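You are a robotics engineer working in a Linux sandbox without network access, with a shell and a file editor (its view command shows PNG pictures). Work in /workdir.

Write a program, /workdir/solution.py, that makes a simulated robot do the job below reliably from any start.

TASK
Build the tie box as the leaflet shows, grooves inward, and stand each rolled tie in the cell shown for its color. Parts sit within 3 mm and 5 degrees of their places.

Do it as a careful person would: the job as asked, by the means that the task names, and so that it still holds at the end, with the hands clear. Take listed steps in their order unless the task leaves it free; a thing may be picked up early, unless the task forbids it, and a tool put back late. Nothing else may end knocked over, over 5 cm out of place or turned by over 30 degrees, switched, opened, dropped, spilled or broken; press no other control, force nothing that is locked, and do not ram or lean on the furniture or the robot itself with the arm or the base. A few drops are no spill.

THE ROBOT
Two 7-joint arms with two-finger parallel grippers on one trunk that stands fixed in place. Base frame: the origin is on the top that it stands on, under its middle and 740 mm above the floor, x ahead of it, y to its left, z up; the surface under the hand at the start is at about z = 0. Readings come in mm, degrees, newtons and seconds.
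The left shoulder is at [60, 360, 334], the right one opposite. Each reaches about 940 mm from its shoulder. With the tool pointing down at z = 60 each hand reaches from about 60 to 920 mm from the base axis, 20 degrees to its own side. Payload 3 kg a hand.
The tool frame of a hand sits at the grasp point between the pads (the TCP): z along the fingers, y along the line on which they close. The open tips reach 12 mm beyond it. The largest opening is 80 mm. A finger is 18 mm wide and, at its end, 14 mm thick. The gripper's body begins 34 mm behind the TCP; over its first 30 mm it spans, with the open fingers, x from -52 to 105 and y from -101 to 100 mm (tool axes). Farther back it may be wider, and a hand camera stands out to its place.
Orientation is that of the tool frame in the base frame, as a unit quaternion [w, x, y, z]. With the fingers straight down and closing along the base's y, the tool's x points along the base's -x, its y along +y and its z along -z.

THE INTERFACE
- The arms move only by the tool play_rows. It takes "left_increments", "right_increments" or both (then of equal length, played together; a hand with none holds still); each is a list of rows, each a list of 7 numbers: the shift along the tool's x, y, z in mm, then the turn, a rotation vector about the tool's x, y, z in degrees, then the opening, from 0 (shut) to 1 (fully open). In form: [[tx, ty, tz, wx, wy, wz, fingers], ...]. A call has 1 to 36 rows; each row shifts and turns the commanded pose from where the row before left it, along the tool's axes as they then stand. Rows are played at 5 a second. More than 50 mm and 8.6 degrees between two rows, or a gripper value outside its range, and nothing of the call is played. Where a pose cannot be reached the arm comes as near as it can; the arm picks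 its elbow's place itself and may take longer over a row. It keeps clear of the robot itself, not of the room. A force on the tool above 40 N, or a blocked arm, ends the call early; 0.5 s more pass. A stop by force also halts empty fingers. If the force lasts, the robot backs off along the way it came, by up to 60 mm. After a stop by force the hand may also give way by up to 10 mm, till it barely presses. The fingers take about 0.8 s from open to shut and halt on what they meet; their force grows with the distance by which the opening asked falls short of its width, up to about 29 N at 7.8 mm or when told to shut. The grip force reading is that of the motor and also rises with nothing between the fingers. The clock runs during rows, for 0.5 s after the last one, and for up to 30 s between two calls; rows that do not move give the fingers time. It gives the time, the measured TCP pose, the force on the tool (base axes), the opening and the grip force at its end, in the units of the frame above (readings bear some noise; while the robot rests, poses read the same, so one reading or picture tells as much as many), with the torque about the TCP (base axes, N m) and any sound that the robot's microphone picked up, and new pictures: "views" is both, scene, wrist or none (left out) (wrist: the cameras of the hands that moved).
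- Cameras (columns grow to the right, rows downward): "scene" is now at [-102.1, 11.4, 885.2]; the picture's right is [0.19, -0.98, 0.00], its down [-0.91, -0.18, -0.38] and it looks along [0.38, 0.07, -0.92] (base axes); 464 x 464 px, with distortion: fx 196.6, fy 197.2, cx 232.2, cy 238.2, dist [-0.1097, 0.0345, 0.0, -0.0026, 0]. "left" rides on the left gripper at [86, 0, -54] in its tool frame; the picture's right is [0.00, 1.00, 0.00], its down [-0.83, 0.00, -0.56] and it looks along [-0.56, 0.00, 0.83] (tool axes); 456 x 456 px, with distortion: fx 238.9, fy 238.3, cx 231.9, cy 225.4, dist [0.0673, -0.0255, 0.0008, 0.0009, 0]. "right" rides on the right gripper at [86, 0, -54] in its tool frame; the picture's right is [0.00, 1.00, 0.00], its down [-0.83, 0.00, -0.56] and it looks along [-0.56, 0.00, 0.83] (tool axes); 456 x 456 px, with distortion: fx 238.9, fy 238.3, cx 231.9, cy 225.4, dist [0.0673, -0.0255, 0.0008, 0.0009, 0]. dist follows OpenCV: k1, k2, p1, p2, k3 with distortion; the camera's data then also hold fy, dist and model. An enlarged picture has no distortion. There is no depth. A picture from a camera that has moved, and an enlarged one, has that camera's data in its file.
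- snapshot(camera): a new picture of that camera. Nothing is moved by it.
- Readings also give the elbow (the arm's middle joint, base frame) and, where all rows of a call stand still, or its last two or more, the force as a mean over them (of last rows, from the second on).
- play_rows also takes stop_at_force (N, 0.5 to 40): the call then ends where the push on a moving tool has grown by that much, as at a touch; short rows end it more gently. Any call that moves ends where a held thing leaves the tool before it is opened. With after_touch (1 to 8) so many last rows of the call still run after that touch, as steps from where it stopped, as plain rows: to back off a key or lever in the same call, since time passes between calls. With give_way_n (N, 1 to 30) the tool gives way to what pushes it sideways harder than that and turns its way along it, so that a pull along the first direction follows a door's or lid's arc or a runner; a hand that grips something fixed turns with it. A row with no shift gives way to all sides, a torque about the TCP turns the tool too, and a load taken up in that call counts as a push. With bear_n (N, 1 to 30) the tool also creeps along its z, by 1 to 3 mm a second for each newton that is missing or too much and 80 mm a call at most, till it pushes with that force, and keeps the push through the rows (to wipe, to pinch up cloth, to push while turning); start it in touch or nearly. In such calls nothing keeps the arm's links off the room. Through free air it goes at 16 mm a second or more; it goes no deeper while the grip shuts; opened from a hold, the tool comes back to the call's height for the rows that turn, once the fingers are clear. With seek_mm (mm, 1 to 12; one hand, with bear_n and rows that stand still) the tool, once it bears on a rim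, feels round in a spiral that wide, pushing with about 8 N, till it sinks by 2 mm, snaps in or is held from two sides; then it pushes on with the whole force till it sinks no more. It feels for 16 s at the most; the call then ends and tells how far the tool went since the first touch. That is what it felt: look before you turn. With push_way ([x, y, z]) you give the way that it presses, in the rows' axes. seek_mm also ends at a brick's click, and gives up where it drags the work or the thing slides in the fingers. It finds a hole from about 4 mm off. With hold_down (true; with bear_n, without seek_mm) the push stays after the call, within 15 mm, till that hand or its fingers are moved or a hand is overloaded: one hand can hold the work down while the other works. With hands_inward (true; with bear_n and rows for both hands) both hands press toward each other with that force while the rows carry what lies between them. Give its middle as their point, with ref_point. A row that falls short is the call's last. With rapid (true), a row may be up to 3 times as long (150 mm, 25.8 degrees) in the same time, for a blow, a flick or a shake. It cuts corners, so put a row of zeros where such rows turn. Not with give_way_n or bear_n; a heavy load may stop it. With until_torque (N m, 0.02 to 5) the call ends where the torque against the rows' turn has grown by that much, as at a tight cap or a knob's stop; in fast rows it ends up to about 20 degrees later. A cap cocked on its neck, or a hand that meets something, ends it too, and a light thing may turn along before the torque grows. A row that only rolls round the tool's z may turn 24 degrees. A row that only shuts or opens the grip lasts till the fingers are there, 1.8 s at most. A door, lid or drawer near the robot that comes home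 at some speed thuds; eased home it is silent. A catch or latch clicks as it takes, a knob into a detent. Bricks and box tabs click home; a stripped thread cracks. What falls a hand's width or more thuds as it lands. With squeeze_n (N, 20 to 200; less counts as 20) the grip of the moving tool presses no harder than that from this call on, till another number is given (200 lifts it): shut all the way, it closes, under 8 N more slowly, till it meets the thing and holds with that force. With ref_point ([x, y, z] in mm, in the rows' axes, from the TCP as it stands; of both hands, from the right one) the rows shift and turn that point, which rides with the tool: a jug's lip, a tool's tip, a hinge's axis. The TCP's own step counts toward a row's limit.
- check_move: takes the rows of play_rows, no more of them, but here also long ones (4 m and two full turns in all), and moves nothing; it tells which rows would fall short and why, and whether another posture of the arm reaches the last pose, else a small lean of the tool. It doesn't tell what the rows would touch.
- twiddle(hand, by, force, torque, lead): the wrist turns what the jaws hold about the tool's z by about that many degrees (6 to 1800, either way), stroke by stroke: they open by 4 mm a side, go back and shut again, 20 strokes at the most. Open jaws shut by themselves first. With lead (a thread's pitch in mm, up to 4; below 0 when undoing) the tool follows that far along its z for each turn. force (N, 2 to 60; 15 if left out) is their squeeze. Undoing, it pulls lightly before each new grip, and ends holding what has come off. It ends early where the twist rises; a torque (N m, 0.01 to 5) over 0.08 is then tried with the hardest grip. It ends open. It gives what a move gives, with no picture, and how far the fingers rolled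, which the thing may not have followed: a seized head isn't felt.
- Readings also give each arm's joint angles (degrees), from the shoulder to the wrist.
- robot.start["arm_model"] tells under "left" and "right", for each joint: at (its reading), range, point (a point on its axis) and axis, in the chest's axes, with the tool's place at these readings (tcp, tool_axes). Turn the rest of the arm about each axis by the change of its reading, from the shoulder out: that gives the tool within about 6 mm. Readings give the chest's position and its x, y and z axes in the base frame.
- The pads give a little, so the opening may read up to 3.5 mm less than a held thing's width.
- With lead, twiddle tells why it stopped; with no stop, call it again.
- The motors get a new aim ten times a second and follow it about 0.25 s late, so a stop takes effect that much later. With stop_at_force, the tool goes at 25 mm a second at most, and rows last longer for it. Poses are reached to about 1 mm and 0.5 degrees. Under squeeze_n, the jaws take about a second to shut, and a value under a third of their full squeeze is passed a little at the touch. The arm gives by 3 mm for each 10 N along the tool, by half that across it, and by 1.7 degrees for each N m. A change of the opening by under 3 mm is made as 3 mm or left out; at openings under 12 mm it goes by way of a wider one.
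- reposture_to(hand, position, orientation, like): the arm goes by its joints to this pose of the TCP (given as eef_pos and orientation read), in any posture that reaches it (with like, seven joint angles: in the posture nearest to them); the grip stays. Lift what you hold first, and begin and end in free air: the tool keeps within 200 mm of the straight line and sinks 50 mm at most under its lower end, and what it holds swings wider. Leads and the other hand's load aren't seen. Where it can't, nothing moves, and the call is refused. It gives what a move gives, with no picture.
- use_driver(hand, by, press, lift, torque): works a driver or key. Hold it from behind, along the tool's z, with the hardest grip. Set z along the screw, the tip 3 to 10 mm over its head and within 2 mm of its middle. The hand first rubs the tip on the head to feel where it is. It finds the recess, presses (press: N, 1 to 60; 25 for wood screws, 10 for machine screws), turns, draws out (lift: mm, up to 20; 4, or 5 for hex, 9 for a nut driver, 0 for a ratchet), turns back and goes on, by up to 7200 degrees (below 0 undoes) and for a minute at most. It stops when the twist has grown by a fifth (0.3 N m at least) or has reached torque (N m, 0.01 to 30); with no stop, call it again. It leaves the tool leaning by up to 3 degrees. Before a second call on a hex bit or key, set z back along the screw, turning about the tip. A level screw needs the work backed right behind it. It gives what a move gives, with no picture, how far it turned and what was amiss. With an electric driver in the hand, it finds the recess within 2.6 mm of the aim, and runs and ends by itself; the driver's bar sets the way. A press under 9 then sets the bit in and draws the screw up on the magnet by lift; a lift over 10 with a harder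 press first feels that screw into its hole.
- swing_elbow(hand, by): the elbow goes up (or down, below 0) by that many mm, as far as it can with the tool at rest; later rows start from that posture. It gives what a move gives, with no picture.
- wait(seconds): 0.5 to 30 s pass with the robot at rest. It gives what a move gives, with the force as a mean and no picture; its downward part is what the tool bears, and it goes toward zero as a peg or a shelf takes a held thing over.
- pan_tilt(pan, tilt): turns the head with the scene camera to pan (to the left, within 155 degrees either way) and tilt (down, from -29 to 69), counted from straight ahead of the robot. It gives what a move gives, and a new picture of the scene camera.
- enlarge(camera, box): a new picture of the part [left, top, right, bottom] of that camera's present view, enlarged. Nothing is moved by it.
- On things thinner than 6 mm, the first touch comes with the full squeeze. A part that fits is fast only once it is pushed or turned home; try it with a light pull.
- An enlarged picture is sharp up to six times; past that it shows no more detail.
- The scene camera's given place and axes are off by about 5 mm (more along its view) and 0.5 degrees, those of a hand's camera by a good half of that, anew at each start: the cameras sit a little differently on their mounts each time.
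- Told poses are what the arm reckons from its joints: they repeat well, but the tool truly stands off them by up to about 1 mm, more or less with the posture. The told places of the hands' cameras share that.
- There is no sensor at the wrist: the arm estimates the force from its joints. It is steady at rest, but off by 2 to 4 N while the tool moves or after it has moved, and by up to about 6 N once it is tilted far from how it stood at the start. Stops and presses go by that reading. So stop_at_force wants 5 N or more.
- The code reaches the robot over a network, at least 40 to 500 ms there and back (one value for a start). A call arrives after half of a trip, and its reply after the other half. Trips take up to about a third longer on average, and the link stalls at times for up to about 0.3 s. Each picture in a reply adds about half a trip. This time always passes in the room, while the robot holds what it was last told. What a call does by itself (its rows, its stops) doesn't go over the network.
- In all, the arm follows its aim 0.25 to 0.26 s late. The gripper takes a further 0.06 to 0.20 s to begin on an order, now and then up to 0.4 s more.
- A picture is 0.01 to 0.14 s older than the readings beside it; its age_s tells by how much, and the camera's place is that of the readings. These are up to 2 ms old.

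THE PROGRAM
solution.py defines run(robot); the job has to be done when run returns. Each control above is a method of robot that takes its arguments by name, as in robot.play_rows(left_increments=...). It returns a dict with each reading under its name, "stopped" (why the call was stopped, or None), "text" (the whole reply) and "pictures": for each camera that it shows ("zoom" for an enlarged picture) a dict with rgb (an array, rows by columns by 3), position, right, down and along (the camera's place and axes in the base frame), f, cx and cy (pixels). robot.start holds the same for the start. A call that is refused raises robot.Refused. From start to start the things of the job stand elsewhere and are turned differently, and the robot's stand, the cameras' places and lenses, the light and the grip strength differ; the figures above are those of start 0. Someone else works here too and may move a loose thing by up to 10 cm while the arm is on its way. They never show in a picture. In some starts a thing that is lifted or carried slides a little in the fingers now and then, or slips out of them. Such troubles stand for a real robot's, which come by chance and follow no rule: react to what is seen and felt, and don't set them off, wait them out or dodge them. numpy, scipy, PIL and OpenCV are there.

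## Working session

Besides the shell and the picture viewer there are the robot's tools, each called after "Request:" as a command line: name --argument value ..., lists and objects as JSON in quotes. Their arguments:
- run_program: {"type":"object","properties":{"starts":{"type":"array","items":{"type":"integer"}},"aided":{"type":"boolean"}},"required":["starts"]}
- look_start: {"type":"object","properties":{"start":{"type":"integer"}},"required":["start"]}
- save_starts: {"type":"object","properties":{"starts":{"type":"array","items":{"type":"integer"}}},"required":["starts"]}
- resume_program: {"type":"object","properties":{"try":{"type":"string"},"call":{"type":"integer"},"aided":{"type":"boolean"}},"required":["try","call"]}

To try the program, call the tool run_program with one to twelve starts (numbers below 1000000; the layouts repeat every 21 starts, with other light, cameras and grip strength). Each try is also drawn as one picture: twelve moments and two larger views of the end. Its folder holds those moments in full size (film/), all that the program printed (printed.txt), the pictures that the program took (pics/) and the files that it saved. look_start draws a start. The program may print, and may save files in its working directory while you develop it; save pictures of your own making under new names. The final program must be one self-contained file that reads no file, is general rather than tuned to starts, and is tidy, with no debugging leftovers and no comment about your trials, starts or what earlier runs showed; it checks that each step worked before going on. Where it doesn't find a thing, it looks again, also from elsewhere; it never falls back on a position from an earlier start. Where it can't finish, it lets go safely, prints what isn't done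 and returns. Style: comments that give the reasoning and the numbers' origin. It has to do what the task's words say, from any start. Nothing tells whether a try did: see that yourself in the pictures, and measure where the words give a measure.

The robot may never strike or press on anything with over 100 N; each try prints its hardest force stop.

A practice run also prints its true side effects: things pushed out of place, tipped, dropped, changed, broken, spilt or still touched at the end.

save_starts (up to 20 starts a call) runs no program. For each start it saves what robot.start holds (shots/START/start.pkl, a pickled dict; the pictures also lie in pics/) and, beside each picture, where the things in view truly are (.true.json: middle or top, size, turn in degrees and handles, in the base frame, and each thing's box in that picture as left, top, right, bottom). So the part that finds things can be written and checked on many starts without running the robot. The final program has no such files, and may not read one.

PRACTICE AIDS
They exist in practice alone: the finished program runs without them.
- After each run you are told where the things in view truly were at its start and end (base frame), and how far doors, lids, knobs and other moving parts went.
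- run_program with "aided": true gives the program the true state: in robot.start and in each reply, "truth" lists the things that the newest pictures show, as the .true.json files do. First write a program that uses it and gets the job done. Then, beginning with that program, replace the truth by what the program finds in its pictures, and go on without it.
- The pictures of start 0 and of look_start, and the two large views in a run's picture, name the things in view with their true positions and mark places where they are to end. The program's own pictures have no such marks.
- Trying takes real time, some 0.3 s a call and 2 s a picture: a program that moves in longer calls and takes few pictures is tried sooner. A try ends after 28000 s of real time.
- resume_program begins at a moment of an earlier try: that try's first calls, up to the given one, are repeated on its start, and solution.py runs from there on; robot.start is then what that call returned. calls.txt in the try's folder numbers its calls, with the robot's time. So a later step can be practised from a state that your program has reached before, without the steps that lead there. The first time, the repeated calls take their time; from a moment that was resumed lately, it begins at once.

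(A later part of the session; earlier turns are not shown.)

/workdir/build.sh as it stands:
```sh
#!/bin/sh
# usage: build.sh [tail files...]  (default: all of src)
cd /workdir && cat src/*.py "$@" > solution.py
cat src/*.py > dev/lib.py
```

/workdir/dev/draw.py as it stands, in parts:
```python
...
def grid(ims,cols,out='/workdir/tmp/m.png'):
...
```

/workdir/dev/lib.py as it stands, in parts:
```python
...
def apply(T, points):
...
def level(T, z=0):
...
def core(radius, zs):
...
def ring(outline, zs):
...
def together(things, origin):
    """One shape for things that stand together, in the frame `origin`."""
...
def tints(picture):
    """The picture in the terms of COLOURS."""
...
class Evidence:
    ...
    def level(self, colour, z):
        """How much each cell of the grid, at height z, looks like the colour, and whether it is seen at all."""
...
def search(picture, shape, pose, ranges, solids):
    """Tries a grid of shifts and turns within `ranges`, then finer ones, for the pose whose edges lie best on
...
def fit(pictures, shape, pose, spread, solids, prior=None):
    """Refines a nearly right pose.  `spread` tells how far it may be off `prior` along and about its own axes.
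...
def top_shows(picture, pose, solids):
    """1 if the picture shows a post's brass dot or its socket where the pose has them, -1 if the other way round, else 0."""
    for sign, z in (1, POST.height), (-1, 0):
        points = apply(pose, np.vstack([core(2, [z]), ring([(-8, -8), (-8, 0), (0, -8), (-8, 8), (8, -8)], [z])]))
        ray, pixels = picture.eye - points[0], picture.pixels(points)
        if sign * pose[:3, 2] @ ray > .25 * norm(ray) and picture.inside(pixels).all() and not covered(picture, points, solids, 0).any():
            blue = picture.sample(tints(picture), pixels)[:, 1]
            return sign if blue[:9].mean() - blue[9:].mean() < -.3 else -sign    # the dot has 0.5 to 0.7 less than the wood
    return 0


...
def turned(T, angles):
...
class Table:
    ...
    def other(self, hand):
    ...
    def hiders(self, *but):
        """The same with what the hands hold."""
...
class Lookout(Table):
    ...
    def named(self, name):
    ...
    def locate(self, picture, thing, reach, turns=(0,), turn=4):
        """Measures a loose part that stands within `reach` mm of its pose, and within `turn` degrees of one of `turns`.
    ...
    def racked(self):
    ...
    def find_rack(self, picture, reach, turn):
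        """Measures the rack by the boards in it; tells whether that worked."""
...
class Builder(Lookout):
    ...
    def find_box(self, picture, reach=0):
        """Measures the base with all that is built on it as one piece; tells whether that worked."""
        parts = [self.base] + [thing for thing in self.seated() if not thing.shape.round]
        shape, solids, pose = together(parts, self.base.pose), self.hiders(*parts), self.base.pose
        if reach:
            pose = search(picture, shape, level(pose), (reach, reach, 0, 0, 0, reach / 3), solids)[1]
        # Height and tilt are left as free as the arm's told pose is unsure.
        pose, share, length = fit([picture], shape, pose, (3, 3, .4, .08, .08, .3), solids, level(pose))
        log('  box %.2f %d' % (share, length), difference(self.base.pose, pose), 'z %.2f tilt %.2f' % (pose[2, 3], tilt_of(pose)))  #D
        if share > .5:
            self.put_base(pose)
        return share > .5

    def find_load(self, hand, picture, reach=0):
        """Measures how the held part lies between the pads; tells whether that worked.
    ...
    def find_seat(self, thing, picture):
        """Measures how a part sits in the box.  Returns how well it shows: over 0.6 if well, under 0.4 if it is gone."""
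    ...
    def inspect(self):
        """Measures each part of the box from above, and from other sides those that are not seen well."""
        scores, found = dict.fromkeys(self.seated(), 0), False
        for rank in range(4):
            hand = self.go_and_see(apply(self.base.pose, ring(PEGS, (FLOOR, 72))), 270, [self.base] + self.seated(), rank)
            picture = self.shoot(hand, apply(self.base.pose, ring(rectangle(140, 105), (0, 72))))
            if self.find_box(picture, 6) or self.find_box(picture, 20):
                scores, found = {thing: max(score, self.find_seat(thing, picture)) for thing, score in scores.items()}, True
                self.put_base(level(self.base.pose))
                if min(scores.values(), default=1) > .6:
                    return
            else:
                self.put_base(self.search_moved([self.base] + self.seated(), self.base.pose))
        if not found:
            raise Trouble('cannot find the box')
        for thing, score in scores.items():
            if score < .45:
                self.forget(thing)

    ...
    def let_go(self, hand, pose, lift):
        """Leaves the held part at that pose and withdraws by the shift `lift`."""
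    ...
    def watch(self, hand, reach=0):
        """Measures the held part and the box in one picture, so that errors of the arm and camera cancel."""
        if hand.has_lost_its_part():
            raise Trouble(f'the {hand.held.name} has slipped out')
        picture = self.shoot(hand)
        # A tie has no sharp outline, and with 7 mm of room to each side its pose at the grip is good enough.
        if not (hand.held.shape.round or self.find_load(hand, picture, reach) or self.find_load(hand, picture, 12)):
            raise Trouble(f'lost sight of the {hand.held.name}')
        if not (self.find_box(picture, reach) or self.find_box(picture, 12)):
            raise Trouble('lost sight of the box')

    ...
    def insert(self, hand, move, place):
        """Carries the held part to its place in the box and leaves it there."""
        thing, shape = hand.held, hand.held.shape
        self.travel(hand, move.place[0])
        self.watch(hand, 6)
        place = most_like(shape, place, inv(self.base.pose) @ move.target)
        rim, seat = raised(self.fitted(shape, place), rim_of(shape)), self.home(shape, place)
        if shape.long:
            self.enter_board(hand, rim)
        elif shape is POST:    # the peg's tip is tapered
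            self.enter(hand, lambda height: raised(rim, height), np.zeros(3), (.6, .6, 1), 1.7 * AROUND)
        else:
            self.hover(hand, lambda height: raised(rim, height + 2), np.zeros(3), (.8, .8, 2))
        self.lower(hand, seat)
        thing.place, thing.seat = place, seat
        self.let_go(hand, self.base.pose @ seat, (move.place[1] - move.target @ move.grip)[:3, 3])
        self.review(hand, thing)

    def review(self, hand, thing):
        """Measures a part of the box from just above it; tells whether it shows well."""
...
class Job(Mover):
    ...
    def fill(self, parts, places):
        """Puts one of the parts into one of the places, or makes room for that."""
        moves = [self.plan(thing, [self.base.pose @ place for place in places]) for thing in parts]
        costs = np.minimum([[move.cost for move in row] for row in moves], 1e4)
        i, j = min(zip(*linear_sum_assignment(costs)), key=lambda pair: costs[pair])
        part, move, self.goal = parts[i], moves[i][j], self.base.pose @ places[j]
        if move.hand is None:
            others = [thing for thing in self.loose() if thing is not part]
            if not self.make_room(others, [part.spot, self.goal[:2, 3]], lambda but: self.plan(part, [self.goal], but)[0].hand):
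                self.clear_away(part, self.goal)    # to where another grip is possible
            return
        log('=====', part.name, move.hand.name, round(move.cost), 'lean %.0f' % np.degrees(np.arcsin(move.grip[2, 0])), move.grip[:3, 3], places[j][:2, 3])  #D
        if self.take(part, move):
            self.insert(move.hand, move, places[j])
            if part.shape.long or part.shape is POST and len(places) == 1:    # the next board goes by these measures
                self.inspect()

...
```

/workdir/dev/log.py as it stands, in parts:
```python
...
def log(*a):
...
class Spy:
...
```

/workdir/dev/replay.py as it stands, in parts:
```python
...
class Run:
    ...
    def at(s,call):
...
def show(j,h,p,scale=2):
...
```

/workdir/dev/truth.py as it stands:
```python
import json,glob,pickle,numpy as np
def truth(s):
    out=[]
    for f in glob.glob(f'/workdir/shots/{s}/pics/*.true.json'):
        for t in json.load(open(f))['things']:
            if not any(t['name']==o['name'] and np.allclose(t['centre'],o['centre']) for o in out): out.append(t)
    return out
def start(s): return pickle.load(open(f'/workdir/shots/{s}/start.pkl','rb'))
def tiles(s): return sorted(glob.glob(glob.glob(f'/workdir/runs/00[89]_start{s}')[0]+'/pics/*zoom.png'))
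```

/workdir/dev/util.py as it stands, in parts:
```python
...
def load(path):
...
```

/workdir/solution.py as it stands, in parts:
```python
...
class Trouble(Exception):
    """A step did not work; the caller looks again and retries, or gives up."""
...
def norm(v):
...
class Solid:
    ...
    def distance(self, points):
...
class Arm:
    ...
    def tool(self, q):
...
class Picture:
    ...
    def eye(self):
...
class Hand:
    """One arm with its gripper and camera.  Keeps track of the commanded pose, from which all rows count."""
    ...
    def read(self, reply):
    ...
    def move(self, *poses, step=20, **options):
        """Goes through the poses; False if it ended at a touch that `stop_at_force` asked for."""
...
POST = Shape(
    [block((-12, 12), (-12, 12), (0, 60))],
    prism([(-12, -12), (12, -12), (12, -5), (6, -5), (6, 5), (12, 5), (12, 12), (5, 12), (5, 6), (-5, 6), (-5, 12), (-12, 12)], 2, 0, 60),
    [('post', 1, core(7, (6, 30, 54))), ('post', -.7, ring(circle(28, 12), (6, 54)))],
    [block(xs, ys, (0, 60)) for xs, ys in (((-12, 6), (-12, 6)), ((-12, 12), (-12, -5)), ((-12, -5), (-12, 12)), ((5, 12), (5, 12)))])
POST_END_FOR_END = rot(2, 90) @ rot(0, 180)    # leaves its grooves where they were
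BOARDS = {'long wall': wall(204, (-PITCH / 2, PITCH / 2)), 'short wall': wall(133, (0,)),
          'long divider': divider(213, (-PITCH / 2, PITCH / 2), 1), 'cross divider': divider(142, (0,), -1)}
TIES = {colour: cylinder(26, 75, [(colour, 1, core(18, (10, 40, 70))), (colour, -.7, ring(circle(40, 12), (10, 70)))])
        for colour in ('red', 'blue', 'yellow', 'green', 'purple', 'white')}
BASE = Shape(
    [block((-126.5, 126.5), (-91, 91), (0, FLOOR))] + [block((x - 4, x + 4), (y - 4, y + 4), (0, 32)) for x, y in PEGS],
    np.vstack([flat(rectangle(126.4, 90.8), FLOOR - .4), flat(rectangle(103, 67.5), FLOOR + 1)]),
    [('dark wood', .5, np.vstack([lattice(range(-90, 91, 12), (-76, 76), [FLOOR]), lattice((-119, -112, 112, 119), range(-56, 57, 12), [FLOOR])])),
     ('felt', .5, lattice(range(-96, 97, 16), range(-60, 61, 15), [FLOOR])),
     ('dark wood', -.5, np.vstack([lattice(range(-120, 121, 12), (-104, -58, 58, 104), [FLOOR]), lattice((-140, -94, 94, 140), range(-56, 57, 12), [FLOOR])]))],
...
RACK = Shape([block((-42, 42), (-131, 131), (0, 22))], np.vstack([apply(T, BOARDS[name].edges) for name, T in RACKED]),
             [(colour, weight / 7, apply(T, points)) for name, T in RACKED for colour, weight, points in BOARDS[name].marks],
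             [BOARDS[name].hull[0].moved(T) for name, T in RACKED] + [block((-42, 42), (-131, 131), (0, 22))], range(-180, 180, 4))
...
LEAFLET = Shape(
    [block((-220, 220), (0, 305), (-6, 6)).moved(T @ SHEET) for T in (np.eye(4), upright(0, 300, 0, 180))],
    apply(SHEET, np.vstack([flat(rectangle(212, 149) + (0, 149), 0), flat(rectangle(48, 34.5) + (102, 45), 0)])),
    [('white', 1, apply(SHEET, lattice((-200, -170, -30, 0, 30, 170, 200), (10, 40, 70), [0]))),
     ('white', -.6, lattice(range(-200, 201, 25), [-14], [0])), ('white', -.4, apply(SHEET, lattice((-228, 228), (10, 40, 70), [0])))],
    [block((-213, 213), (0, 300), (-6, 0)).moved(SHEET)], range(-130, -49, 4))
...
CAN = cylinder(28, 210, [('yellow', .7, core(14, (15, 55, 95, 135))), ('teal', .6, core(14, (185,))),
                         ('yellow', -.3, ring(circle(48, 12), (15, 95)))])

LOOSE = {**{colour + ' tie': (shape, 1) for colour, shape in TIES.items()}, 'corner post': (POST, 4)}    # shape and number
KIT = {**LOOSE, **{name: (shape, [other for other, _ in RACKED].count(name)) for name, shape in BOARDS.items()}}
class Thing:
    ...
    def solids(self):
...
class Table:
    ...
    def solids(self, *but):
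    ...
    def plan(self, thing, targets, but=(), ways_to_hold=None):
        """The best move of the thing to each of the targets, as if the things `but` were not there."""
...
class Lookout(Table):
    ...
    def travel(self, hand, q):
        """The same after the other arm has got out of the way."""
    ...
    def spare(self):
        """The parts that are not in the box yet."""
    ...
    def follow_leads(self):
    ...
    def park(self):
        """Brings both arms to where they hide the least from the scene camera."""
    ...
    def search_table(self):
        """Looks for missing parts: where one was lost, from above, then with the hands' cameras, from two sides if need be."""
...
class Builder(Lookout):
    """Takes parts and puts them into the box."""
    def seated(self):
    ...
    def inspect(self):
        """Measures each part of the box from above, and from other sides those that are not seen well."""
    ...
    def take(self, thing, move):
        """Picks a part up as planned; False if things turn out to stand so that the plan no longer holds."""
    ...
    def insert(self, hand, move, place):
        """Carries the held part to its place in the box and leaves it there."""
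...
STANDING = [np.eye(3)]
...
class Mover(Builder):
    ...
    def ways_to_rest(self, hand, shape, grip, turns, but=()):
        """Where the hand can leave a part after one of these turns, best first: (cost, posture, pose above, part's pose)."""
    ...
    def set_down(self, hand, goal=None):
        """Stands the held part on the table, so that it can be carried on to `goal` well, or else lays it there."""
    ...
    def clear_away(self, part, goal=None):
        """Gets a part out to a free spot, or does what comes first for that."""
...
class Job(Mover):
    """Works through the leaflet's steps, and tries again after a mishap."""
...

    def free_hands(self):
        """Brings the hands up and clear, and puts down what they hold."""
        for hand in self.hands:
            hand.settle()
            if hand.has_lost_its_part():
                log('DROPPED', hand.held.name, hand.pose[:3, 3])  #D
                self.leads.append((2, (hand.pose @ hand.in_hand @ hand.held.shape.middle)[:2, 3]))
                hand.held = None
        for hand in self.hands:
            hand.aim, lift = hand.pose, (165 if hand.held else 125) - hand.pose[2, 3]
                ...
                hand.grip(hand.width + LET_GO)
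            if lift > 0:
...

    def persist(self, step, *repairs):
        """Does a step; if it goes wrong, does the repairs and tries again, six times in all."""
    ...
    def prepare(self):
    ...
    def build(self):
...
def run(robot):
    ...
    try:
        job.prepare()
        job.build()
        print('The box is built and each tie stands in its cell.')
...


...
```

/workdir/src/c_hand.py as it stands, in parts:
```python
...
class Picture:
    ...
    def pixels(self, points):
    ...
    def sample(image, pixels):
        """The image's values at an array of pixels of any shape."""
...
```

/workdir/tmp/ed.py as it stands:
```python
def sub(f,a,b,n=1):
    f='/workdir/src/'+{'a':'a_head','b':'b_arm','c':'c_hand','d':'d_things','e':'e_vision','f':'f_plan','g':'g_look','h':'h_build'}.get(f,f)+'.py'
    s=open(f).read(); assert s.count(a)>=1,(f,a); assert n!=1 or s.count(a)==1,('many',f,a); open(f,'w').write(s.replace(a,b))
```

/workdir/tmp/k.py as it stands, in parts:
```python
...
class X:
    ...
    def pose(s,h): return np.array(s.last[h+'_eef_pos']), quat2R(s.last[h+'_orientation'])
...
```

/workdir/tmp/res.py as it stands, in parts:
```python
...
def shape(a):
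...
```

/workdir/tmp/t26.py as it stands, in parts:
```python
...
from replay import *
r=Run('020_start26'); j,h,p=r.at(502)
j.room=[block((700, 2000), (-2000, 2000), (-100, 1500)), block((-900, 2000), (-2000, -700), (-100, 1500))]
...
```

```bash
cd /workdir && python - <<'E'
import sys; sys.path.insert(0,'tmp')
from ed import sub
sub('i_job','''            if not hand.held and hand.opening < hand.width + 1 - 2 * (hand.width > 70):''','''            if not (hand.held or hand.opening):''')
E
cat >> dev/log.py <<'E'

# ---- snapshots of the whole state, for resuming
import io, zlib, base64
SHAPES={'post':POST,'base':BASE,'rack':RACK,'leaflet':LEAFLET,'can':CAN,**BOARDS,**TIES}
SNAPS=open('snaps.pkl','wb')
class _P(pickle.Pickler):
    def persistent_id(s,o):
        if isinstance(o,Spy): return ('robot',)
        if isinstance(o,Shape): return next((('shape',k) for k,v in SHAPES.items() if v is o),None)
        if isinstance(o,np.ndarray) and o.ndim==3 and o.shape[0]>400: return ('img',o.shape)
        if isinstance(o,type) and o.__name__ in globals() and globals()[o.__name__] is o: return ('class',o.__name__)
def snap(job,what):
    b=io.BytesIO(); _P(b,2).dump((job.__dict__,)); pickle.dump((job.robot.n,what,zlib.compress(b.getvalue())),SNAPS); SNAPS.flush(); log('SNAP',job.robot.n,what)
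def unsnap(blob,robot):
    class U(pickle.Unpickler):
        def persistent_load(s,p):
            return robot if p[0]=='robot' else SHAPES[p[1]] if p[0]=='shape' else globals()[p[1]] if p[0]=='class' else np.zeros(p[1],np.float32)
    job=Job.__new__(Job); job.__dict__.update(U(io.BytesIO(zlib.decompress(blob))).load()[0]); return job
def _wrap(name):
    f=getattr(Job,name)
    def g(self,*a):
        snap(self,name); return f(self,*a)
    setattr(Job,name,g)
_wrap('advance'); _wrap('free_hands')
E
python - <<'E'
s=open('/workdir/dev/log.py').read()
s=s.replace("""        if isinstance(o,type) and o.__name__ in globals() and globals()[o.__name__] is o: return ('class',o.__name__)
""","""        if isinstance(o,type) and o.__name__ in globals() and globals()[o.__name__] is o: return ('class',o.__name__)
    def reducer_override(s,o):
        if type(o).__name__ in ('Thing','Hand','Arm','Camera','Picture','Solid'): return (object.__new__,(type(o),),o.__dict__)
        return NotImplemented
""").replace("_P(b,2)","_P(b,4)")
open('/workdir/dev/log.py','w').write(s)
E
cat > dev/drop.py <<'E'

# ---- practice only: lets parts fall on purpose, to exercise the recovery
RNG=np.random.default_rng(0); CHANCE=0; DROPPED=set()
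def fall(hand,way):
    way=way/norm(way)*RNG.uniform(10,32); d=hand.aim[:3,:3].T@way
    rows=[[*map(float,d),0,0,0,o] for o in (0,0,(hand.span+12)/80)]+[[*map(float,d/3),0,0,0,(hand.span+12)/80]]+[[0]*6+[(hand.span+12)/80]]*2
    hand.read(hand.robot.play_rows(**{hand.name+'_increments':rows}))
    hand.read(hand.robot.play_rows(**{hand.name+'_increments':[[0]*7]*3})); hand.aim=hand.pose; hand.posture=None; hand.fuse=None
    log('FORCED DROP',hand.held.name,hand.pose[:3,3],way)
    raise Trouble('forced drop')
_rep=Hand.reposture
def _reposture(self,q,depth=0):
    if self.held and getattr(self,'fuse',None) is not None and not depth:
        a,b=self.pose[:3,3],self.arm.tool(q)[:3,3]; d=norm((b-a)[:2])
        if d>self.fuse:
            part=self.q+(q-self.q)*self.fuse/d
            if self.fuse>5: _rep(self,part)
            fall(self,(b-a)*(1,1,0))
        self.fuse-=d
    _rep(self,q,depth)
Hand.reposture=_reposture
_ins=Builder.insert
def _insert(self,hand,move,place):
    hand.fuse=None; key=(hand.held.name,len(self.seated()))
    if key not in DROPPED and RNG.random()<CHANCE:
        DROPPED.add(key)
        hand.fuse=RNG.uniform(0,.9)*norm((hand.pose-move.place[1])[:2,3])
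    try: _ins(self,hand,move,place)
    finally: hand.fuse=None
Builder.insert=_insert
def seed(robot):
    global RNG
    RNG=np.random.default_rng(int(abs(np.sum(robot.start['right_eef_pos'])*10+robot.start['pictures']['scene']['f']*1000)))
E
cat > dev/drill.py <<'E'

def drill(job,names):
    """drops each of these parts on its way and stands it up again"""
    def restore():
        job.search_table()
        astray=[t for t in job.spare() if t.fallen or job.base.solids[0].distance(np.r_[t.spot,9])<10]
        if astray: job.clear_away(astray[0])
        return bool(astray)
    def restore_all():
        for _ in range(8):
            snap(job,'drill')
            if not job.persist(restore,job.free_hands,job.follow_leads,job.inspect): return True
    for name in names:
        if not restore_all(): return log('GAVE UP')
        parts=[t for t in job.spare() if t.name==name or name=='tie' and t.shape.round]; RNG.shuffle(parts)
        for t in parts:
            m=job.plan(t,[t.pose])[0]
            if m.hand and job.take(t,m): break
        else: continue
        ways=job.ways_to_rest(m.hand,t.shape,m.grip,STANDING)
        ways.sort(key=lambda w:-norm((w[2]-m.hand.pose)[:2,3])+5*w[0])
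        m.hand.fuse=RNG.uniform(.1,.8)*norm((ways[0][2]-m.hand.pose)[:2,3])
        try:
            job.travel(m.hand,ways[0][1]); m.hand.fuse=None; job.set_down(m.hand)
        except Trouble: job.free_hands()
    restore_all(); job.park()
def run(robot):
    seed(robot); job=Job(Spy(robot))
    try:
        job.prepare(); drill(job,NAMES[RNG.integers(len(NAMES))])
    except Exception as e:
        log(traceback.format_exc()); print('FAILED',repr(e))
NAMES=[['corner post','short wall','tie','cross divider'],['long wall','tie','corner post','long divider'],['tie','cross divider','corner post','long wall']]
E
cat > dev/mkresume.py <<'E'
import sys,pickle,base64
run,call=sys.argv[1],int(sys.argv[2]); body=sys.argv[3] if len(sys.argv)>3 else None
f=open(f'/workdir/runs/{run}/snaps.pkl','rb')
while True:
    n,what,blob=pickle.load(f)
    if n==call: break
body=body or ('job.free_hands(); job.follow_leads(); job.inspect(); ' if what=='free_hands' else '')+'job.build()'
open('/workdir/dev/resume.py','w').write(f'''
BLOB={base64.b85encode(blob)!r}
def run(robot):
    robot=Spy(robot); robot.n={call}; job=unsnap(base64.b85decode(BLOB),robot)
    try:
        {body}
    except Exception as e:
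        log(traceback.format_exc()); print('FAILED',repr(e))
''')
print(what,len(blob))
E
./build.sh dev/log.py dev/drop.py dev/drill.py
mkdir -p /tmp/t && cd /tmp/t && cat > t.py <<'E'
import sys,pickle,runpy
sys.path.insert(0,'/workdir/dev')
from truth import *
g=runpy.run_path('/workdir/solution.py')
class R: Refused=KeyError
r=R(); r.start=start(0); G=g['snap'].__globals__
job=g['Job'](g['Spy'](r)); job.things.append(g['Thing']('corner post',g['POST'],np.eye(4))); job.hands[0].posture=job.hands[0].rest
g['snap'](job,'x')
n,w,b=pickle.load(open('snaps.pkl','rb')); print(len(b)); j=g['unsnap'](b,r); print(j.things[0].shape is g['POST'], j.hands[0].posture is j.hands[0].rest, j.hands[0].robot is r)
E
python t.py
```

```text
2233
True True True
```

```bash
cd /workdir && cat > tmp/chk.py <<'E'
import sys,re; sys.path.insert(0,'dev')
from replay import *
import builtins
out=[]
builtins.log=lambda *a: out.append(' '.join(map(str,a)))
for run in sys.argv[1:]:
    r=Run(run); L=open(r.dir+'/log.txt').read().split('\n'); call=None; res={}
    for i,l in enumerate(L):
        m=re.match(r'#(\d+) pic',l)
        if m: call=int(m.group(1)); first=True; continue
        if call not in r.st: continue
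        if l.startswith('  locate corner post') and 'True' in l and any('gripped' in x for x in L[i+1:i+6]) and L[i-1].startswith('#'):
            j,h,p=r.at(call); t=min(j.named('corner post'),key=lambda t:norm(t.spot-h.pose[:2,3]))
            sol=j.hiders(t); sc=[]
            for pose in turned(t.pose,range(0,360,90)):
                q=search(p,POST,pose,(5,5,0,0,0,4),sol)[1]; q,s,n=fit([p],POST,q,(5,5,.5,0,0,4),sol); sc.append((round(s,2),round(s*n)))
            j.locate(p,t,5); pts=apply(t.pose,np.vstack([core(2,[60]),ring([(-8,-8),(-8,0),(0,-8),(-8,8),(8,-8)],[60])])); b=p.sample(tints(p),p.pixels(pts))
            print(run,call,'post',sc,top_shows(p,t.pose,sol),(b[:9].mean(0)-b[9:].mean(0)))
        elif first and l.startswith('  box') and np.random.rand()<.25:
            j,h,p=r.at(call); out.clear(); j.find_box(p,4); res.setdefault('box',[]).append((float(l.split()[1]),float(out[-1].split()[1]),call))
            for t in j.seated():
                if not h.held and not t.shape.round and p.f>260: res.setdefault('seat',[]).append((1,round(j.find_seat(t,p),2),call))
        elif first and l.startswith('  load') and np.random.rand()<.3:
            j,h,p=r.at(call); out.clear(); j.find_load(h,p); res.setdefault('load',[]).append((float(l.split()[1]),float(out[-1].split()[1]),call))
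        elif first and l.startswith('rack'):
            j,h,p=r.at(call); out.clear(); j.find_rack(p,26,6); res.setdefault('rack',[]).append((round(float(l.split()[1]),2),round(float(out[-1].split()[1]),2),call))
        elif first and re.match('  locate .*(wall|divider)',l):
            j,h,p=r.at(call); t=min([t for t in j.spare() if t.shape.long],key=lambda t:norm(t.spot-np.array(re.search(r'\[(.*?)\]',l).group(1).split(),float)))
            out.clear(); j.locate(p,t,5,turn=1); res.setdefault('board',[]).append((float(l.split()[3]),float(out[-1].split()[3]),call))
        if not l.startswith('#'): first=False
    for k,v in res.items(): print(run,k,len(v),sorted(v,key=lambda x:x[1])[:3])
E
(OMP_NUM_THREADS=1 python tmp/chk.py 020_start21 020_start24 020_start29 020_start31 020_start22 > tmp/o1 2>&1 & OMP_NUM_THREADS=1 python tmp/chk.py 020_start33 020_start34 020_start36 020_start35 020_start26 > tmp/o2 2>&1; wait); cat tmp/o1 tmp/o2 | sed 's/np.float64//g;s/020_start//' | cut -c1-170
```

```text
21 73 post [(0.98, 968), (0.51, 396), (0.41, 258), ((0.82), 683)] 1 [ 0.02 -0.51  0.06]
21 99 post [(0.96, 930), (0.5, 386), (0.39, 239), ((0.76), 609)] 1 [ 0.03 -0.55 -0.23]
21 123 post [(0.87, 1176), (0.78, 612), (0.62, 381), (0.76, 906)] 1 [ 0.   -0.55  0.29]
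21 151 post [(0.95, 947), (0.72, 543), (0.4, 206), (0.57, 430)] 1 [ 0.03 -0.64 -0.58]
21 rack 8 [(0.86, 0.86, 295), (0.95, 0.95, 181), (0.95, 0.95, 348)]
21 load 38 [(0.89, 0.52, 385), (0.56, 0.56, 422), (0.91, 0.57, 387)]
21 box 9 [(0.83, 0.83, 172), (0.87, 0.87, 652), (0.88, 0.88, 495)]
21 seat 24 [(1, 0.82, 495), (1, 0.83, 607), (1, 0.87, 607)]
21 board 9 [(0.98, 0.98, 548), (0.99, 0.99, 182), (0.99, 0.99, 223)]
24 71 post [(0.96, 930), (0.5, 401), (0.4, 257), ((0.79), 649)] 1 [-0.06 -0.5   0.03]
24 97 post [(0.82, 1055), (0.7, 779), (0.59, 352), ((0.72), 541)] 1 [-0.   -0.59 -0.15]
24 124 post [(0.86, 1201), (0.77, 966), (0.6, 354), (0.74, 545)] 1 [ 0.02 -0.59 -0.14]
24 154 post [(0.89, 1305), ((0.8), 615), ((0.66), 425), (0.82, 1125)] 1 [ 0.01 -0.38 -0.31]
24 rack 8 [(0.84, 0.85, 372), (0.92, 0.91, 181), (0.92, 0.92, 226)]
24 load 26 [(0.8, 0.63, 313), (0.76, 0.76, 293), (0.82, 0.82, 304)]
24 box 9 [(0.78, 0.78, 563), (0.81, 0.81, 474), (0.86, 0.86, 398)]
24 seat 24 [(1, 0.74, 401), (1, 0.77, 401), (1, 0.81, 480)]
24 board 7 [(0.74, 0.74, 182), (0.8, 0.8, 227), (0.97, 0.92, 279)]
29 90 post [(0.97, 957), (0.81, 675), (0.39, 245), (0.49, 385)] 1 [ 0.02 -0.61 -0.31]
29 113 post [(0.98, 960), (0.5, 391), (0.41, 265), (0.81, 672)] 1 [-0.02 -0.52  0.15]
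29 138 post [(0.96, 665), (0.63, 326), (0.39, 127), (0.68, 345)] 1 [ 0.01 -0.61 -0.36]
29 168 post [(0.93, 945), (0.58, 450), (0.4, 202), (0.69, 502)] 1 [ 0.04 -0.82 -0.76]
29 rack 1 [(0.99, 0.99, 43)]
29 load 1 [(0.99, 0.99, 100)]
29 box 8 [(0.47, 0.46, 130), (0.59, 0.59, 218), (0.66, 0.66, 249)]
29 seat 24 [(1, 0.18, 253), (1, 0.18, 268), (1, 0.21, 218)]
31 90 post [(0.94, 1398), (0.79, 621), (0.62, 392), ((0.83), 1113)] 1 [ 0.02 -0.63 -0.19]
31 123 post [(0.78, 592), (0.44, 301), (0.3, 141), (0.63, 389)] 1 [-0.01 -0.52  0.09]
31 159 post [(0.99, 960), (0.81, 649), (0.39, 240), (0.51, 392)] 1 [ 0.06 -0.76 -0.37]
31 183 post [(0.89, 1223), (0.78, 943), (0.61, 373), (0.78, 601)] 1 [-0.02 -0.59 -0.04]
31 rack 8 [(0.95, 0.95, 348), (0.96, 0.96, 212), (0.96, 0.96, 246)]
31 load 36 [(1.0, 0.67, 448), (0.84, 0.75, 369), (0.9, 0.9, 338)]
31 box 7 [(0.75, 0.75, 522), (0.81, 0.81, 382), (0.82, 0.82, 140)]
31 board 9 [(0.98, 0.89, 387), (0.96, 0.96, 318), (0.97, 0.97, 213)]
31 seat 19 [(1, 0.8, 382), (1, 0.83, 522), (1, 0.86, 522)]
22 92 post [(0.9, 1275), ((0.7), 526), ((0.56), 328), (0.79, 982)] 1 [ 0.01 -0.51  0.07]
22 122 post [(0.93, 857), (0.49, 368), (0.38, 221), (0.77, 582)] 1 [-0.02 -0.48  0.11]
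22 151 post [(0.87, 1174), (0.76, 896), (0.61, 376), ((0.77), 595)] 1 [ 0.   -0.51 -0.05]
22 178 post [(0.98, 961), (0.5, 384), (0.39, 236), (0.81, 653)] 1 [ 0.01 -0.53  0.27]
22 rack 5 [(0.87, 0.87, 373), (0.91, 0.91, 242), (0.95, 0.95, 43)]
22 load 15 [(0.69, 0.69, 287), (0.73, 0.73, 289), (0.74, 0.74, 267)]
22 box 3 [(0.87, 0.88, 367), (0.91, 0.92, 196), (0.92, 0.92, 363)]
22 board 6 [(0.89, 0.89, 243), (0.97, 0.97, 374), (1.0, 0.99, 314)]
22 seat 6 [(1, 0.79, 367), (1, 0.93, 367), (1, 0.95, 367)]
33 74 post [(0.95, 1443), (0.78, 602), (0.62, 393), (0.85, 1157)] 1 [-0.01 -0.48  0.13]
33 101 post [(0.97, 941), (0.5, 383), (0.39, 234), ((0.79), 639)] 1 [ 0.01 -0.65 -0.18]
33 128 post [(0.96, 949), ((0.78), 617), (0.39, 228), (0.53, 408)] 1 [ 0.02 -0.57 -0.25]
33 156 post [(0.92, 1124), (0.72, 545), (0.5, 262), (0.73, 714)] 1 [ 0.04 -0.86 -0.66]
33 rack 8 [(0.91, 0.91, 405), (0.96, 0.96, 186), (0.96, 0.96, 228)]
33 load 21 [(0.78, 0.78, 274), (0.86, 0.86, 252), (0.87, 0.87, 164)]
33 box 11 [(0.84, 0.84, 526), (0.87, 0.87, 591), (0.88, 0.88, 523)]
33 board 9 [(0.96, 0.96, 229), (0.96, 0.96, 266), (0.96, 0.96, 311)]
33 seat 26 [(1, 0.8, 398), (1, 0.84, 526), (1, 0.86, 526)]
34 69 post [(0.86, 1141), (0.81, 661), (0.64, 410), (0.76, 876)] 1 [-0.02 -0.63 -0.03]
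34 97 post [(0.99, 1028), (0.76, 617), (0.35, 182), (0.55, 431)] 1 [ 0.04 -0.73 -0.64]
34 124 post [(0.86, 1202), (0.78, 976), (0.64, 410), (0.78, 605)] 1 [ 0.03 -0.61 -0.13]
34 152 post [(0.91, 1158), (0.77, 622), (0.57, 340), (0.76, 813)] 1 [-0.01 -0.57 -0.33]
34 rack 8 [(0.95, 0.72, 546), (0.94, 0.94, 254), (0.96, 0.96, 372)]
34 load 41 [(0.89, 0.66, 434), (0.93, 0.71, 334), (0.92, 0.72, 449)]
34 box 11 [(0.78, 0.78, 503), (0.86, 0.86, 602), (0.89, 0.89, 782)]
34 board 9 [(0.98, 0.6, 500), (0.87, 0.87, 417), (0.89, 0.89, 547)]
34 seat 47 [(1, 0.79, 584), (1, 0.83, 628), (1, 0.83, 628)]
36 149 post [(0.96, 926), (0.49, 376), (0.39, 233), ((0.76), 611)] 1 [-0.02 -0.57 -0.07]
36 172 post [(0.95, 1393), (0.79, 631), (0.64, 401), (0.84, 1090)] 1 [ 0.02 -0.58 -0.22]
36 200 post [(0.97, 961), (0.82, 674), (0.39, 245), (0.49, 384)] 1 [-0.02 -0.45  0.12]
36 228 post [(0.95, 1184), (0.79, 493), (0.62, 293), (0.85, 943)] 1 [ 0.03 -0.58 -0.04]
36 rack 8 [(0.94, 0.94, 257), (0.95, 0.95, 297), (0.95, 0.95, 427)]
36 box 11 [(0.79, 0.79, 495), (0.86, 0.86, 578), (0.87, 0.87, 423)]
36 load 18 [(0.86, 0.7, 449), (0.88, 0.75, 447), (0.86, 0.77, 409)]
36 board 7 [(0.93, 0.93, 258), (0.98, 0.98, 341), (0.98, 0.98, 380)]
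36 seat 28 [(1, 0.81, 457), (1, 0.86, 423), (1, 0.87, 423)]
35 92 post [(0.92, 1305), ((0.81), 1056), (0.63, 398), ((0.77), 589)] 1 [ 0.02 -0.6  -0.07]
35 122 post [(0.91, 861), (0.49, 362), (0.4, 242), (0.77, 603)] 1 [ 0.02 -0.61 -0.22]
35 152 post [(0.98, 188), (0.76, 137), (0.44, 54), (0.56, 76)] 0 [ 0.03 -0.63 -0.42]
35 175 post [(0.88, 1038), (0.73, 559), (0.51, 275), (0.72, 677)] 1 [-0.   -0.57 -0.31]
35 rack 6 [(0.88, 0.88, 200), (0.89, 0.89, 333), (0.9, 0.9, 376)]
35 load 10 [(0.85, 0.75, 364), (0.81, 0.81, 303), (0.88, 0.86, 346)]
35 board 5 [(0.82, 0.82, 201), (0.91, 0.91, 334), (0.92, 0.92, 249)]
35 box 1 [(0.85, 0.85, 283)]
35 seat 6 [(1, 0.91, 283), (1, 0.91, 283), (1, 0.95, 283)]
26 77 post [(0.97, 913), ((0.77), 602), (0.39, 239), (0.5, 389)] 1 [-0.02 -0.5   0.21]
26 107 post [(0.98, 976), (0.5, 392), (0.39, 240), ((0.79), 649)] 1 [ 0.01 -0.54 -0.05]
26 137 post [(0.91, 1070), (0.73, 688), (0.51, 267), (0.73, 555)] 1 [ 0.02 -0.69 -0.52]
26 166 post [(0.99, 976), (0.48, 378), (0.4, 257), (0.84, 699)] 1 [-0.02 -0.48  0.41]
26 rack 8 [(0.89, 0.89, 317), (0.93, 0.93, 280), (0.93, 0.93, 352)]
26 load 19 [(0.94, 0.79, 405), (0.93, 0.79, 407), (0.88, 0.83, 255)]
26 box 7 [(0.79, 0.8, 489), (0.82, 0.82, 345), (0.88, 0.88, 466)]
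26 seat 23 [(1, 0.82, 345), (1, 0.82, 466), (1, 0.84, 345)]
26 board 7 [(0.96, 0.96, 395), (0.98, 0.98, 281), (0.98, 0.98, 318)]
```

```bash
cd /workdir && grep -nE "=====|  box|seat|pic|TROUBLE" runs/020_start29/log.txt | sed -n 14,75p | cut -c1-140
```

```text
41:#51 pic scene [263, 163, 463, 363]
42:#52 pic scene [114, 156, 313, 355]
43:#53 pic scene [0, 146, 201, 347]
44:#54 pic scene [202, 224, 279, 301]
46:#55 pic scene [246, 208, 323, 285]
48:#56 pic scene [293, 159, 370, 236]
50:#57 pic scene [271, 275, 348, 352]
52:#58 pic scene [222, 258, 299, 335]
54:#59 pic scene [248, 176, 325, 253]
56:#60 pic scene [269, 174, 346, 251]
58:#61 pic scene [195, 249, 272, 326]
60:#62 pic scene [315, 212, 392, 289]
62:#63 pic scene [206, 200, 283, 277]
64:#64 pic scene [198, 145, 275, 222]
66:===== slide 27.78126271089931 [-108.5   73.     0. ] [ 23.32 -18.87  -0.  ] 1.16587297836274
71:#70 pic left [0, 0, 456, 456]
72:  box 0.16 148 [ 0.59 -7.46 -0.12 -0.    0.04  2.48] z -0.19 tilt 0.03
73:TROUBLE Traceback (most recent call last):
86:#81 pic left [46, 0, 404, 358]
87:  box 0.12 208 [-6.15  6.72  0.06 -0.01  0.02 -1.29] z 0.00 tilt 0.00
88:  box 0.56 960 [-29.13  13.14   0.37  -0.     0.01   4.  ] z 0.30 tilt 0.01
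89:===== corner post right 1 lean 0 [ 0.  0. 51.] [108.5  73. ]
95:#89 pic right [0, 0, 456, 456]
97:#90 pic right [151, 145, 315, 309]
106:#98 pic right [0, 0, 456, 456]
108:  box 0.52 332 [-4.09  0.81 -0.43  0.02  0.   -0.37] z -0.43 tilt 0.02
110:#100 pic right [0, 0, 456, 456]
112:  box 0.69 256 [-0.    0.13 -0.13  0.02 -0.02 -0.11] z -0.56 tilt 0.05
114:#102 pic right [0, 0, 456, 456]
116:  box 0.71 236 [-0.   -0.36  0.3  -0.03  0.02  0.06] z -0.26 tilt 0.02
120:#104 pic right [0, 0, 456, 456]
122:  box 0.70 196 [-0.    0.21 -0.06  0.01 -0.   -0.02] z -0.32 tilt 0.03
126:#107 pic right [0, 0, 456, 456]
127:  box 0.49 560 [ 0.62  0.08  0.07 -0.    0.   -0.29] z -0.25 tilt 0.03
128:===== corner post right 1 lean 0 [ 0.  0. 51.] [108.5 -73. ]
132:#112 pic right [0, 0, 456, 456]
134:#113 pic right [154, 138, 323, 307]
143:#121 pic right [0, 0, 456, 456]
145:  box 0.67 500 [-4.08 -0.39  0.38 -0.01  0.01  0.31] z 0.05 tilt 0.02
147:#123 pic right [0, 0, 456, 456]
149:  box 0.85 592 [-0.06 -0.22 -0.    0.02  0.02  0.02] z 0.05 tilt 0.04
151:#125 pic right [0, 0, 456, 456]
153:  box 0.79 560 [-0.01  0.02 -0.02 -0.    0.   -0.06] z 0.04 tilt 0.04
157:#127 pic right [0, 0, 456, 456]
159:  box 0.74 532 [-0.42  0.28 -0.25 -0.02 -0.   -0.15] z -0.21 tilt 0.02
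163:#130 pic right [0, 0, 456, 456]
164:  box 0.47 828 [ 0.72  0.08  0.33  0.01 -0.03  0.23] z 0.12 tilt 0.03
165:===== corner post right 43 lean 10 [ 0.    0.   52.04] [-108.5  -73. ]
171:#137 pic right [0, 0, 456, 456]
173:#138 pic right [157, 162, 312, 317]
184:#148 pic right [0, 0, 456, 456]
186:  box 0.70 676 [ 0.66 -1.27  0.55  0.03  0.01  0.12] z 0.34 tilt 0.06
188:#150 pic right [0, 0, 456, 456]
190:  box 0.69 436 [ 0.27 -0.03 -0.21 -0.05 -0.03 -0.07] z 0.13 tilt 0.00
192:#152 pic right [0, 0, 456, 456]
194:  box 0.65 412 [-0.07 -0.15 -0.08 -0.   -0.   -0.03] z 0.05 tilt 0.01
198:#154 pic right [0, 0, 456, 456]
200:  box 0.63 364 [ 0.27 -0.17  0.11  0.01  0.   -0.02] z 0.16 tilt 0.01
204:#157 pic right [0, 0, 456, 456]
205:  box 0.78 1180 [-0.13  0.21 -0.22  0.09 -0.    0.11] z -0.07 tilt 0.10
206:  seat corner post 0.95 True [-0.46 -0.34 -0.    0.01  0.   -0.21]
207:===== corner post left 48 lean 30 [ 0.  0. 54.] [-108.5   73. ]
```

```bash
cd /workdir && python - <<'E'
import sys; sys.path.insert(0,'tmp')
from ed import sub
sub('e','''    by_direction = ((good ** 2).sum(0) + 8) / ((tried ** 2).sum(0) + 8)    # a few points prove nothing
    return pose, min(len(good) / max(len(tried), 1), by_direction[:2].min() + .1), 4 * len(good)''','''    few = 4 + len(tried) / 12    # so few points of a direction prove nothing
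    by_direction = ((good ** 2).sum(0) + few) / ((tried ** 2).sum(0) + few)
    return pose, min(len(good) / max(len(tried), 1), by_direction[:2].min() + .1), 4 * len(good)''')
E
./build.sh dev/log.py dev/drop.py dev/drill.py; cat > tmp/t.py <<'E'
import sys; sys.path.insert(0,'dev')
from replay import *
r=Run('020_start29')
for c,reach in (70,6),(70,20),(81,6),(81,20),(98,6),(107,2),(157,2):
    j,h,p=r.at(c); j.find_box(p,reach)
j,h,p=r.at(81); j.find_box(p,20); a=show(j,h,p,1.5)
j,h,p=r.at(98); j.find_box(p,6); b=show(j,h,p,1.5)
r=Run('020_start21')
for c in 385,387:
    j,h,p=r.at(c); j.find_load(h,p)
r=Run('020_start34'); j,h,p=r.at(500)
for t in j.racked(): j.locate(p,t,5,turn=1)
grid([a,b],2)
E
OMP_NUM_THREADS=1 python tmp/t.py
```

```text
  box 0.16 148 [ 0.59 -7.46 -0.12 -0.    0.04  2.48] z -0.19 tilt 0.03
  box 0.28 316 [ 1.3  15.01 -0.25  0.01  0.    3.98] z -0.31 tilt 0.02
  box 0.12 208 [-6.15  6.72  0.06 -0.01  0.02 -1.29] z 0.00 tilt 0.00
  box 0.38 960 [-29.13  13.14   0.37  -0.     0.01   4.  ] z 0.30 tilt 0.01
  box 0.52 332 [-4.09  0.81 -0.43  0.02  0.   -0.37] z -0.43 tilt 0.02
  box 0.45 560 [ 0.62  0.08  0.07 -0.    0.   -0.29] z -0.25 tilt 0.03
  box 0.77 1180 [-0.13  0.21 -0.22  0.09 -0.    0.11] z -0.07 tilt 0.10
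  box 0.38 960 [-29.13  13.14   0.37  -0.     0.01   4.  ] z 0.30 tilt 0.01
  box 0.52 332 [-4.09  0.81 -0.43  0.02  0.   -0.37] z -0.43 tilt 0.02
  load 0.73 616 [ 0.04 -0.04  0.05  0.01 -6.21  0.02] 
  load 0.76 628 [ 0.02 -0.03  0.03  0.01 -5.31  0.02] 
  locate cross divider 0.00 False [249.1  338.38] [0. 0. 0.]
```

View /workdir/tmp/m.png

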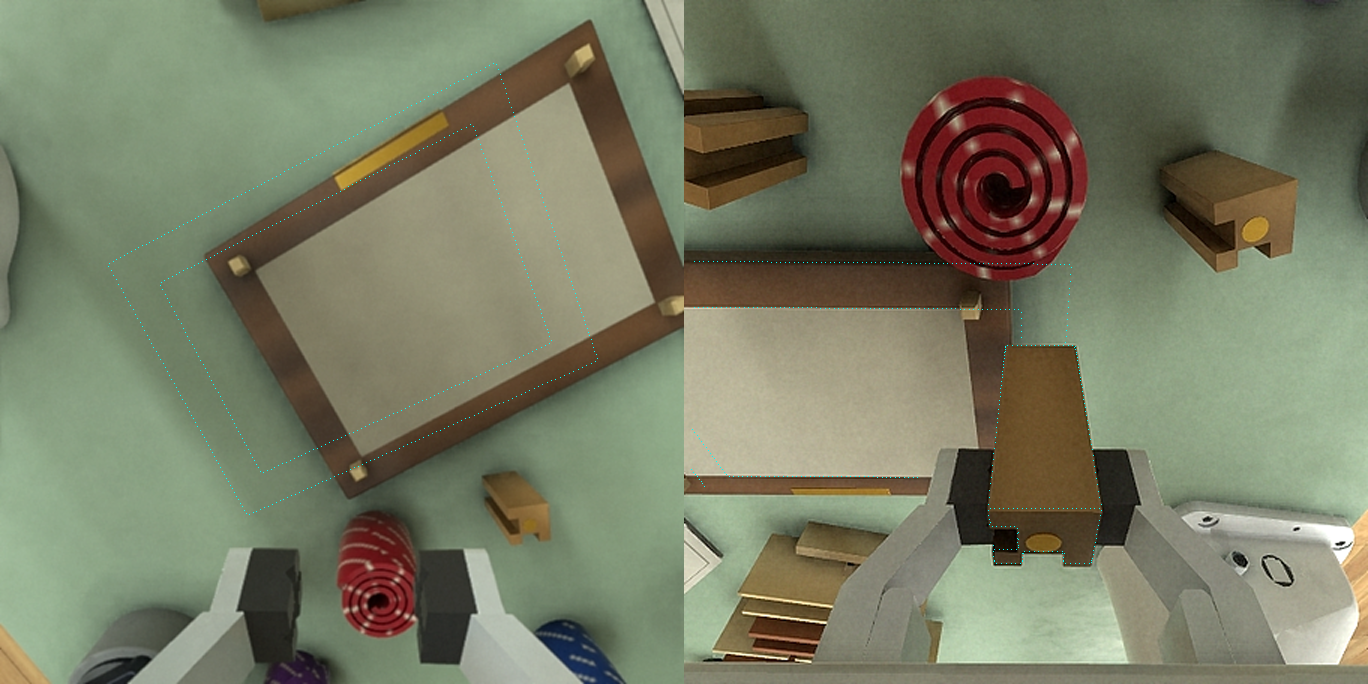

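```bash
cd /workdir && cat > tmp/t.py <<'E'
import sys,re; sys.path.insert(0,'dev')
from replay import *
import builtins
out=[]
builtins.log=lambda *a: out.append(' '.join(map(str,a)))
res=[]
for run in sys.argv[1:]:
    r=Run(run); L=open(r.dir+'/log.txt').read().split('\n'); call=None
    for i,l in enumerate(L):
        m=re.match(r'#(\d+) pic',l)
        if m: call=int(m.group(1)); continue
        if l.startswith('  box') and call in r.st:
            j,h,p=r.at(call); out.clear(); j.find_box(p,3); res.append((float(out[-1].split()[1]),float(l.split()[1]),int(l.split()[2]),run[-2:],call,h.held and h.held.name))
res.sort(key=lambda x:x[0]); print(len(res),*res[:12],sep='\n')
E
(OMP_NUM_THREADS=1 python tmp/t.py 020_start21 020_start24 020_start31 020_start22 > tmp/o1 2>&1 & OMP_NUM_THREADS=1 python tmp/t.py 020_start33 020_start34 020_start36 020_start35 020_start26 > tmp/o2 2>&1; wait); cat tmp/o1 tmp/o2
```

```text
511
(0.51, 0.61, 2208, '31', 418, 'cross divider')
(0.53, 0.63, 2388, '31', 563, 'cross divider')
(0.57, 0.53, 1912, '31', 430, 'cross divider')
(0.61, 0.66, 2536, '31', 567, 'cross divider')
(0.62, 0.68, 2464, '31', 428, 'cross divider')
(0.63, 0.61, 2408, '31', 432, 'cross divider')
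(0.64, 0.73, 3048, '31', 565, 'cross divider')
(0.65, 0.78, 428, '31', 133, 'corner post')
(0.65, 0.64, 356, '31', 137, 'corner post')
(0.66, 0.66, 412, '21', 82, 'corner post')
(0.66, 0.67, 2416, '24', 523, 'purple tie')
(0.66, 0.66, 2812, '31', 376, 'long divider')
562
(0.05, 0.19, 340, '36', 82, None)
(0.05, 0.46, 832, '36', 82, None)
(0.54, 0.83, 1696, '33', 254, 'long wall')
(0.58, 0.54, 1936, '34', 481, 'cross divider')
(0.59, 0.57, 1988, '34', 471, 'cross divider')
(0.59, 0.58, 2068, '34', 479, 'cross divider')
(0.59, 0.71, 1992, '36', 492, 'cross divider')
(0.6, 0.55, 2032, '34', 451, 'cross divider')
(0.61, 0.61, 2332, '33', 518, 'cross divider')
(0.61, 0.64, 1952, '26', 425, 'cross divider')
(0.63, 0.63, 344, '33', 143, 'corner post')
(0.63, 0.62, 2308, '34', 453, 'cross divider')
```

```bash
cd /workdir && python - <<'E'
import sys; sys.path.insert(0,'tmp')
from ed import sub
sub('h','''        parts = [self.base] + [thing for thing in self.seated() if not thing.shape.round]
        shape, solids, pose = together(parts, self.base.pose), self.hiders(*parts), self.base.pose
        if reach:
            pose = search(picture, shape, level(pose), (reach, reach, 0, 0, 0, reach / 3), solids)[1]
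        # Height and tilt are left as free as the arm's told pose is unsure.
        pose, share, length = fit([picture], shape, pose, (3, 3, .4, .08, .08, .3), solids, level(pose))
''','''        def within(reach):
            pose = self.base.pose
            if reach:
                pose = search(picture, shape, level(pose), (reach, reach, 0, 0, 0, min(reach / 3, 6)), solids)[1]
            # Height and tilt are left as free as the arm's told pose is unsure.
            return fit([picture], shape, pose, (3, 3, .4, .08, .08, .3), solids, level(pose))

        parts = [self.base] + [thing for thing in self.seated() if not thing.shape.round]
        shape, solids = together(parts, self.base.pose), self.hiders(*parts)
        fits = [within(reach)]
        if fits[0][1] < .62:    # it may have been moved, or only its parts pushed about within their play
            fits += [other for other in map(within, (12, 35)) if other[1] > .62]
        pose, share, length = max(fits, key=lambda result: result[1])
''')
sub('h','if self.find_box(picture, 6) or self.find_box(picture, 20):','if self.find_box(picture, 6):')
sub('h','if not (self.find_box(picture, reach) or self.find_box(picture, 12)):','if not self.find_box(picture, reach):')
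sub('h','''        self.let_go(hand, self.base.pose @ seat, (move.place[1] - move.target @ move.grip)[:3, 3])
        self.review(hand, thing)
''','''        self.let_go(hand, self.base.pose @ seat, (move.place[1] - move.target @ move.grip)[:3, 3])
        return self.review(hand, thing)
''')
sub('h','''"""Carries the held part to its place in the box and leaves it there."""''','''"""Carries the held part to its place in the box and leaves it there; tells whether it then shows there."""''')
sub('i_job','''            self.insert(move.hand, move, places[j])
            if part.shape.long or part.shape is POST and len(places) == 1:    # the next board goes by these measures
                self.inspect()''','''            seen = self.insert(move.hand, move, places[j])
            if not seen or part.shape.long or part.shape is POST and len(places) == 1:    # the next board goes by these measures
                self.inspect()''')
sub('e',"blue[9:].mean() < -.3 else -sign    # the dot has 0.5 to 0.7 less than the wood","blue[9:].mean() < -.22 else -sign    # the dot has 0.4 to 0.8 less than the wood")
E
./build.sh dev/log.py dev/drop.py dev/drill.py; cat > tmp/t.py <<'E'
import sys,time; sys.path.insert(0,'dev')
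from replay import *
for run,cs in ('020_start29',(70,81,98,107,121,130)),('020_start36',(82,)),('020_start31',(418,563,430)):
  r=Run(run)
  for c in cs:
    j,h,p=r.at(c); t=time.time(); j.find_box(p,6); print(c,round(time.time()-t,1))
E
OMP_NUM_THREADS=1 python tmp/t.py
```

```text
  box 0.65 736 [-37.65  12.29  -0.33  -0.     0.02   4.02] z -0.40 tilt 0.01
70 0.2
  box 0.65 1244 [-38.26  12.5    0.53  -0.01   0.03   4.01] z 0.46 tilt 0.01
81 0.2
  box 0.80 468 [-32.77   0.96  -0.43   0.02   0.01  -0.43] z -0.43 tilt 0.03
98 0.1
  box 0.49 540 [-3.61 -0.08  0.17  0.01  0.01 -0.71] z -0.15 tilt 0.04
107 0.2
  box 0.67 508 [-4.08 -0.45  0.46 -0.01 -0.    0.34] z 0.14 tilt 0.02
121 0.0
  box 0.47 832 [ 6.92  1.38 -0.51 -0.05 -0.07 -0.63] z -0.72 tilt 0.07
130 0.3
  box 0.64 1128 [ 31.36 -26.45  -0.01  -0.02  -0.02   1.99] z 0.17 tilt 0.04
82 0.3
  box 0.61 2192 [ 0.42 -0.39 -0.2  -0.13  0.11 -0.64] z 0.60 tilt 0.19
418 0.5
  box 0.63 2388 [-0.13  0.1  -0.3  -0.23  0.03  0.07] z -0.07 tilt 0.04
563 0.5
  box 0.55 1984 [ 0.5  -0.77 -0.62 -0.24  0.17 -0.68] z 0.83 tilt 0.13
430 0.5
```

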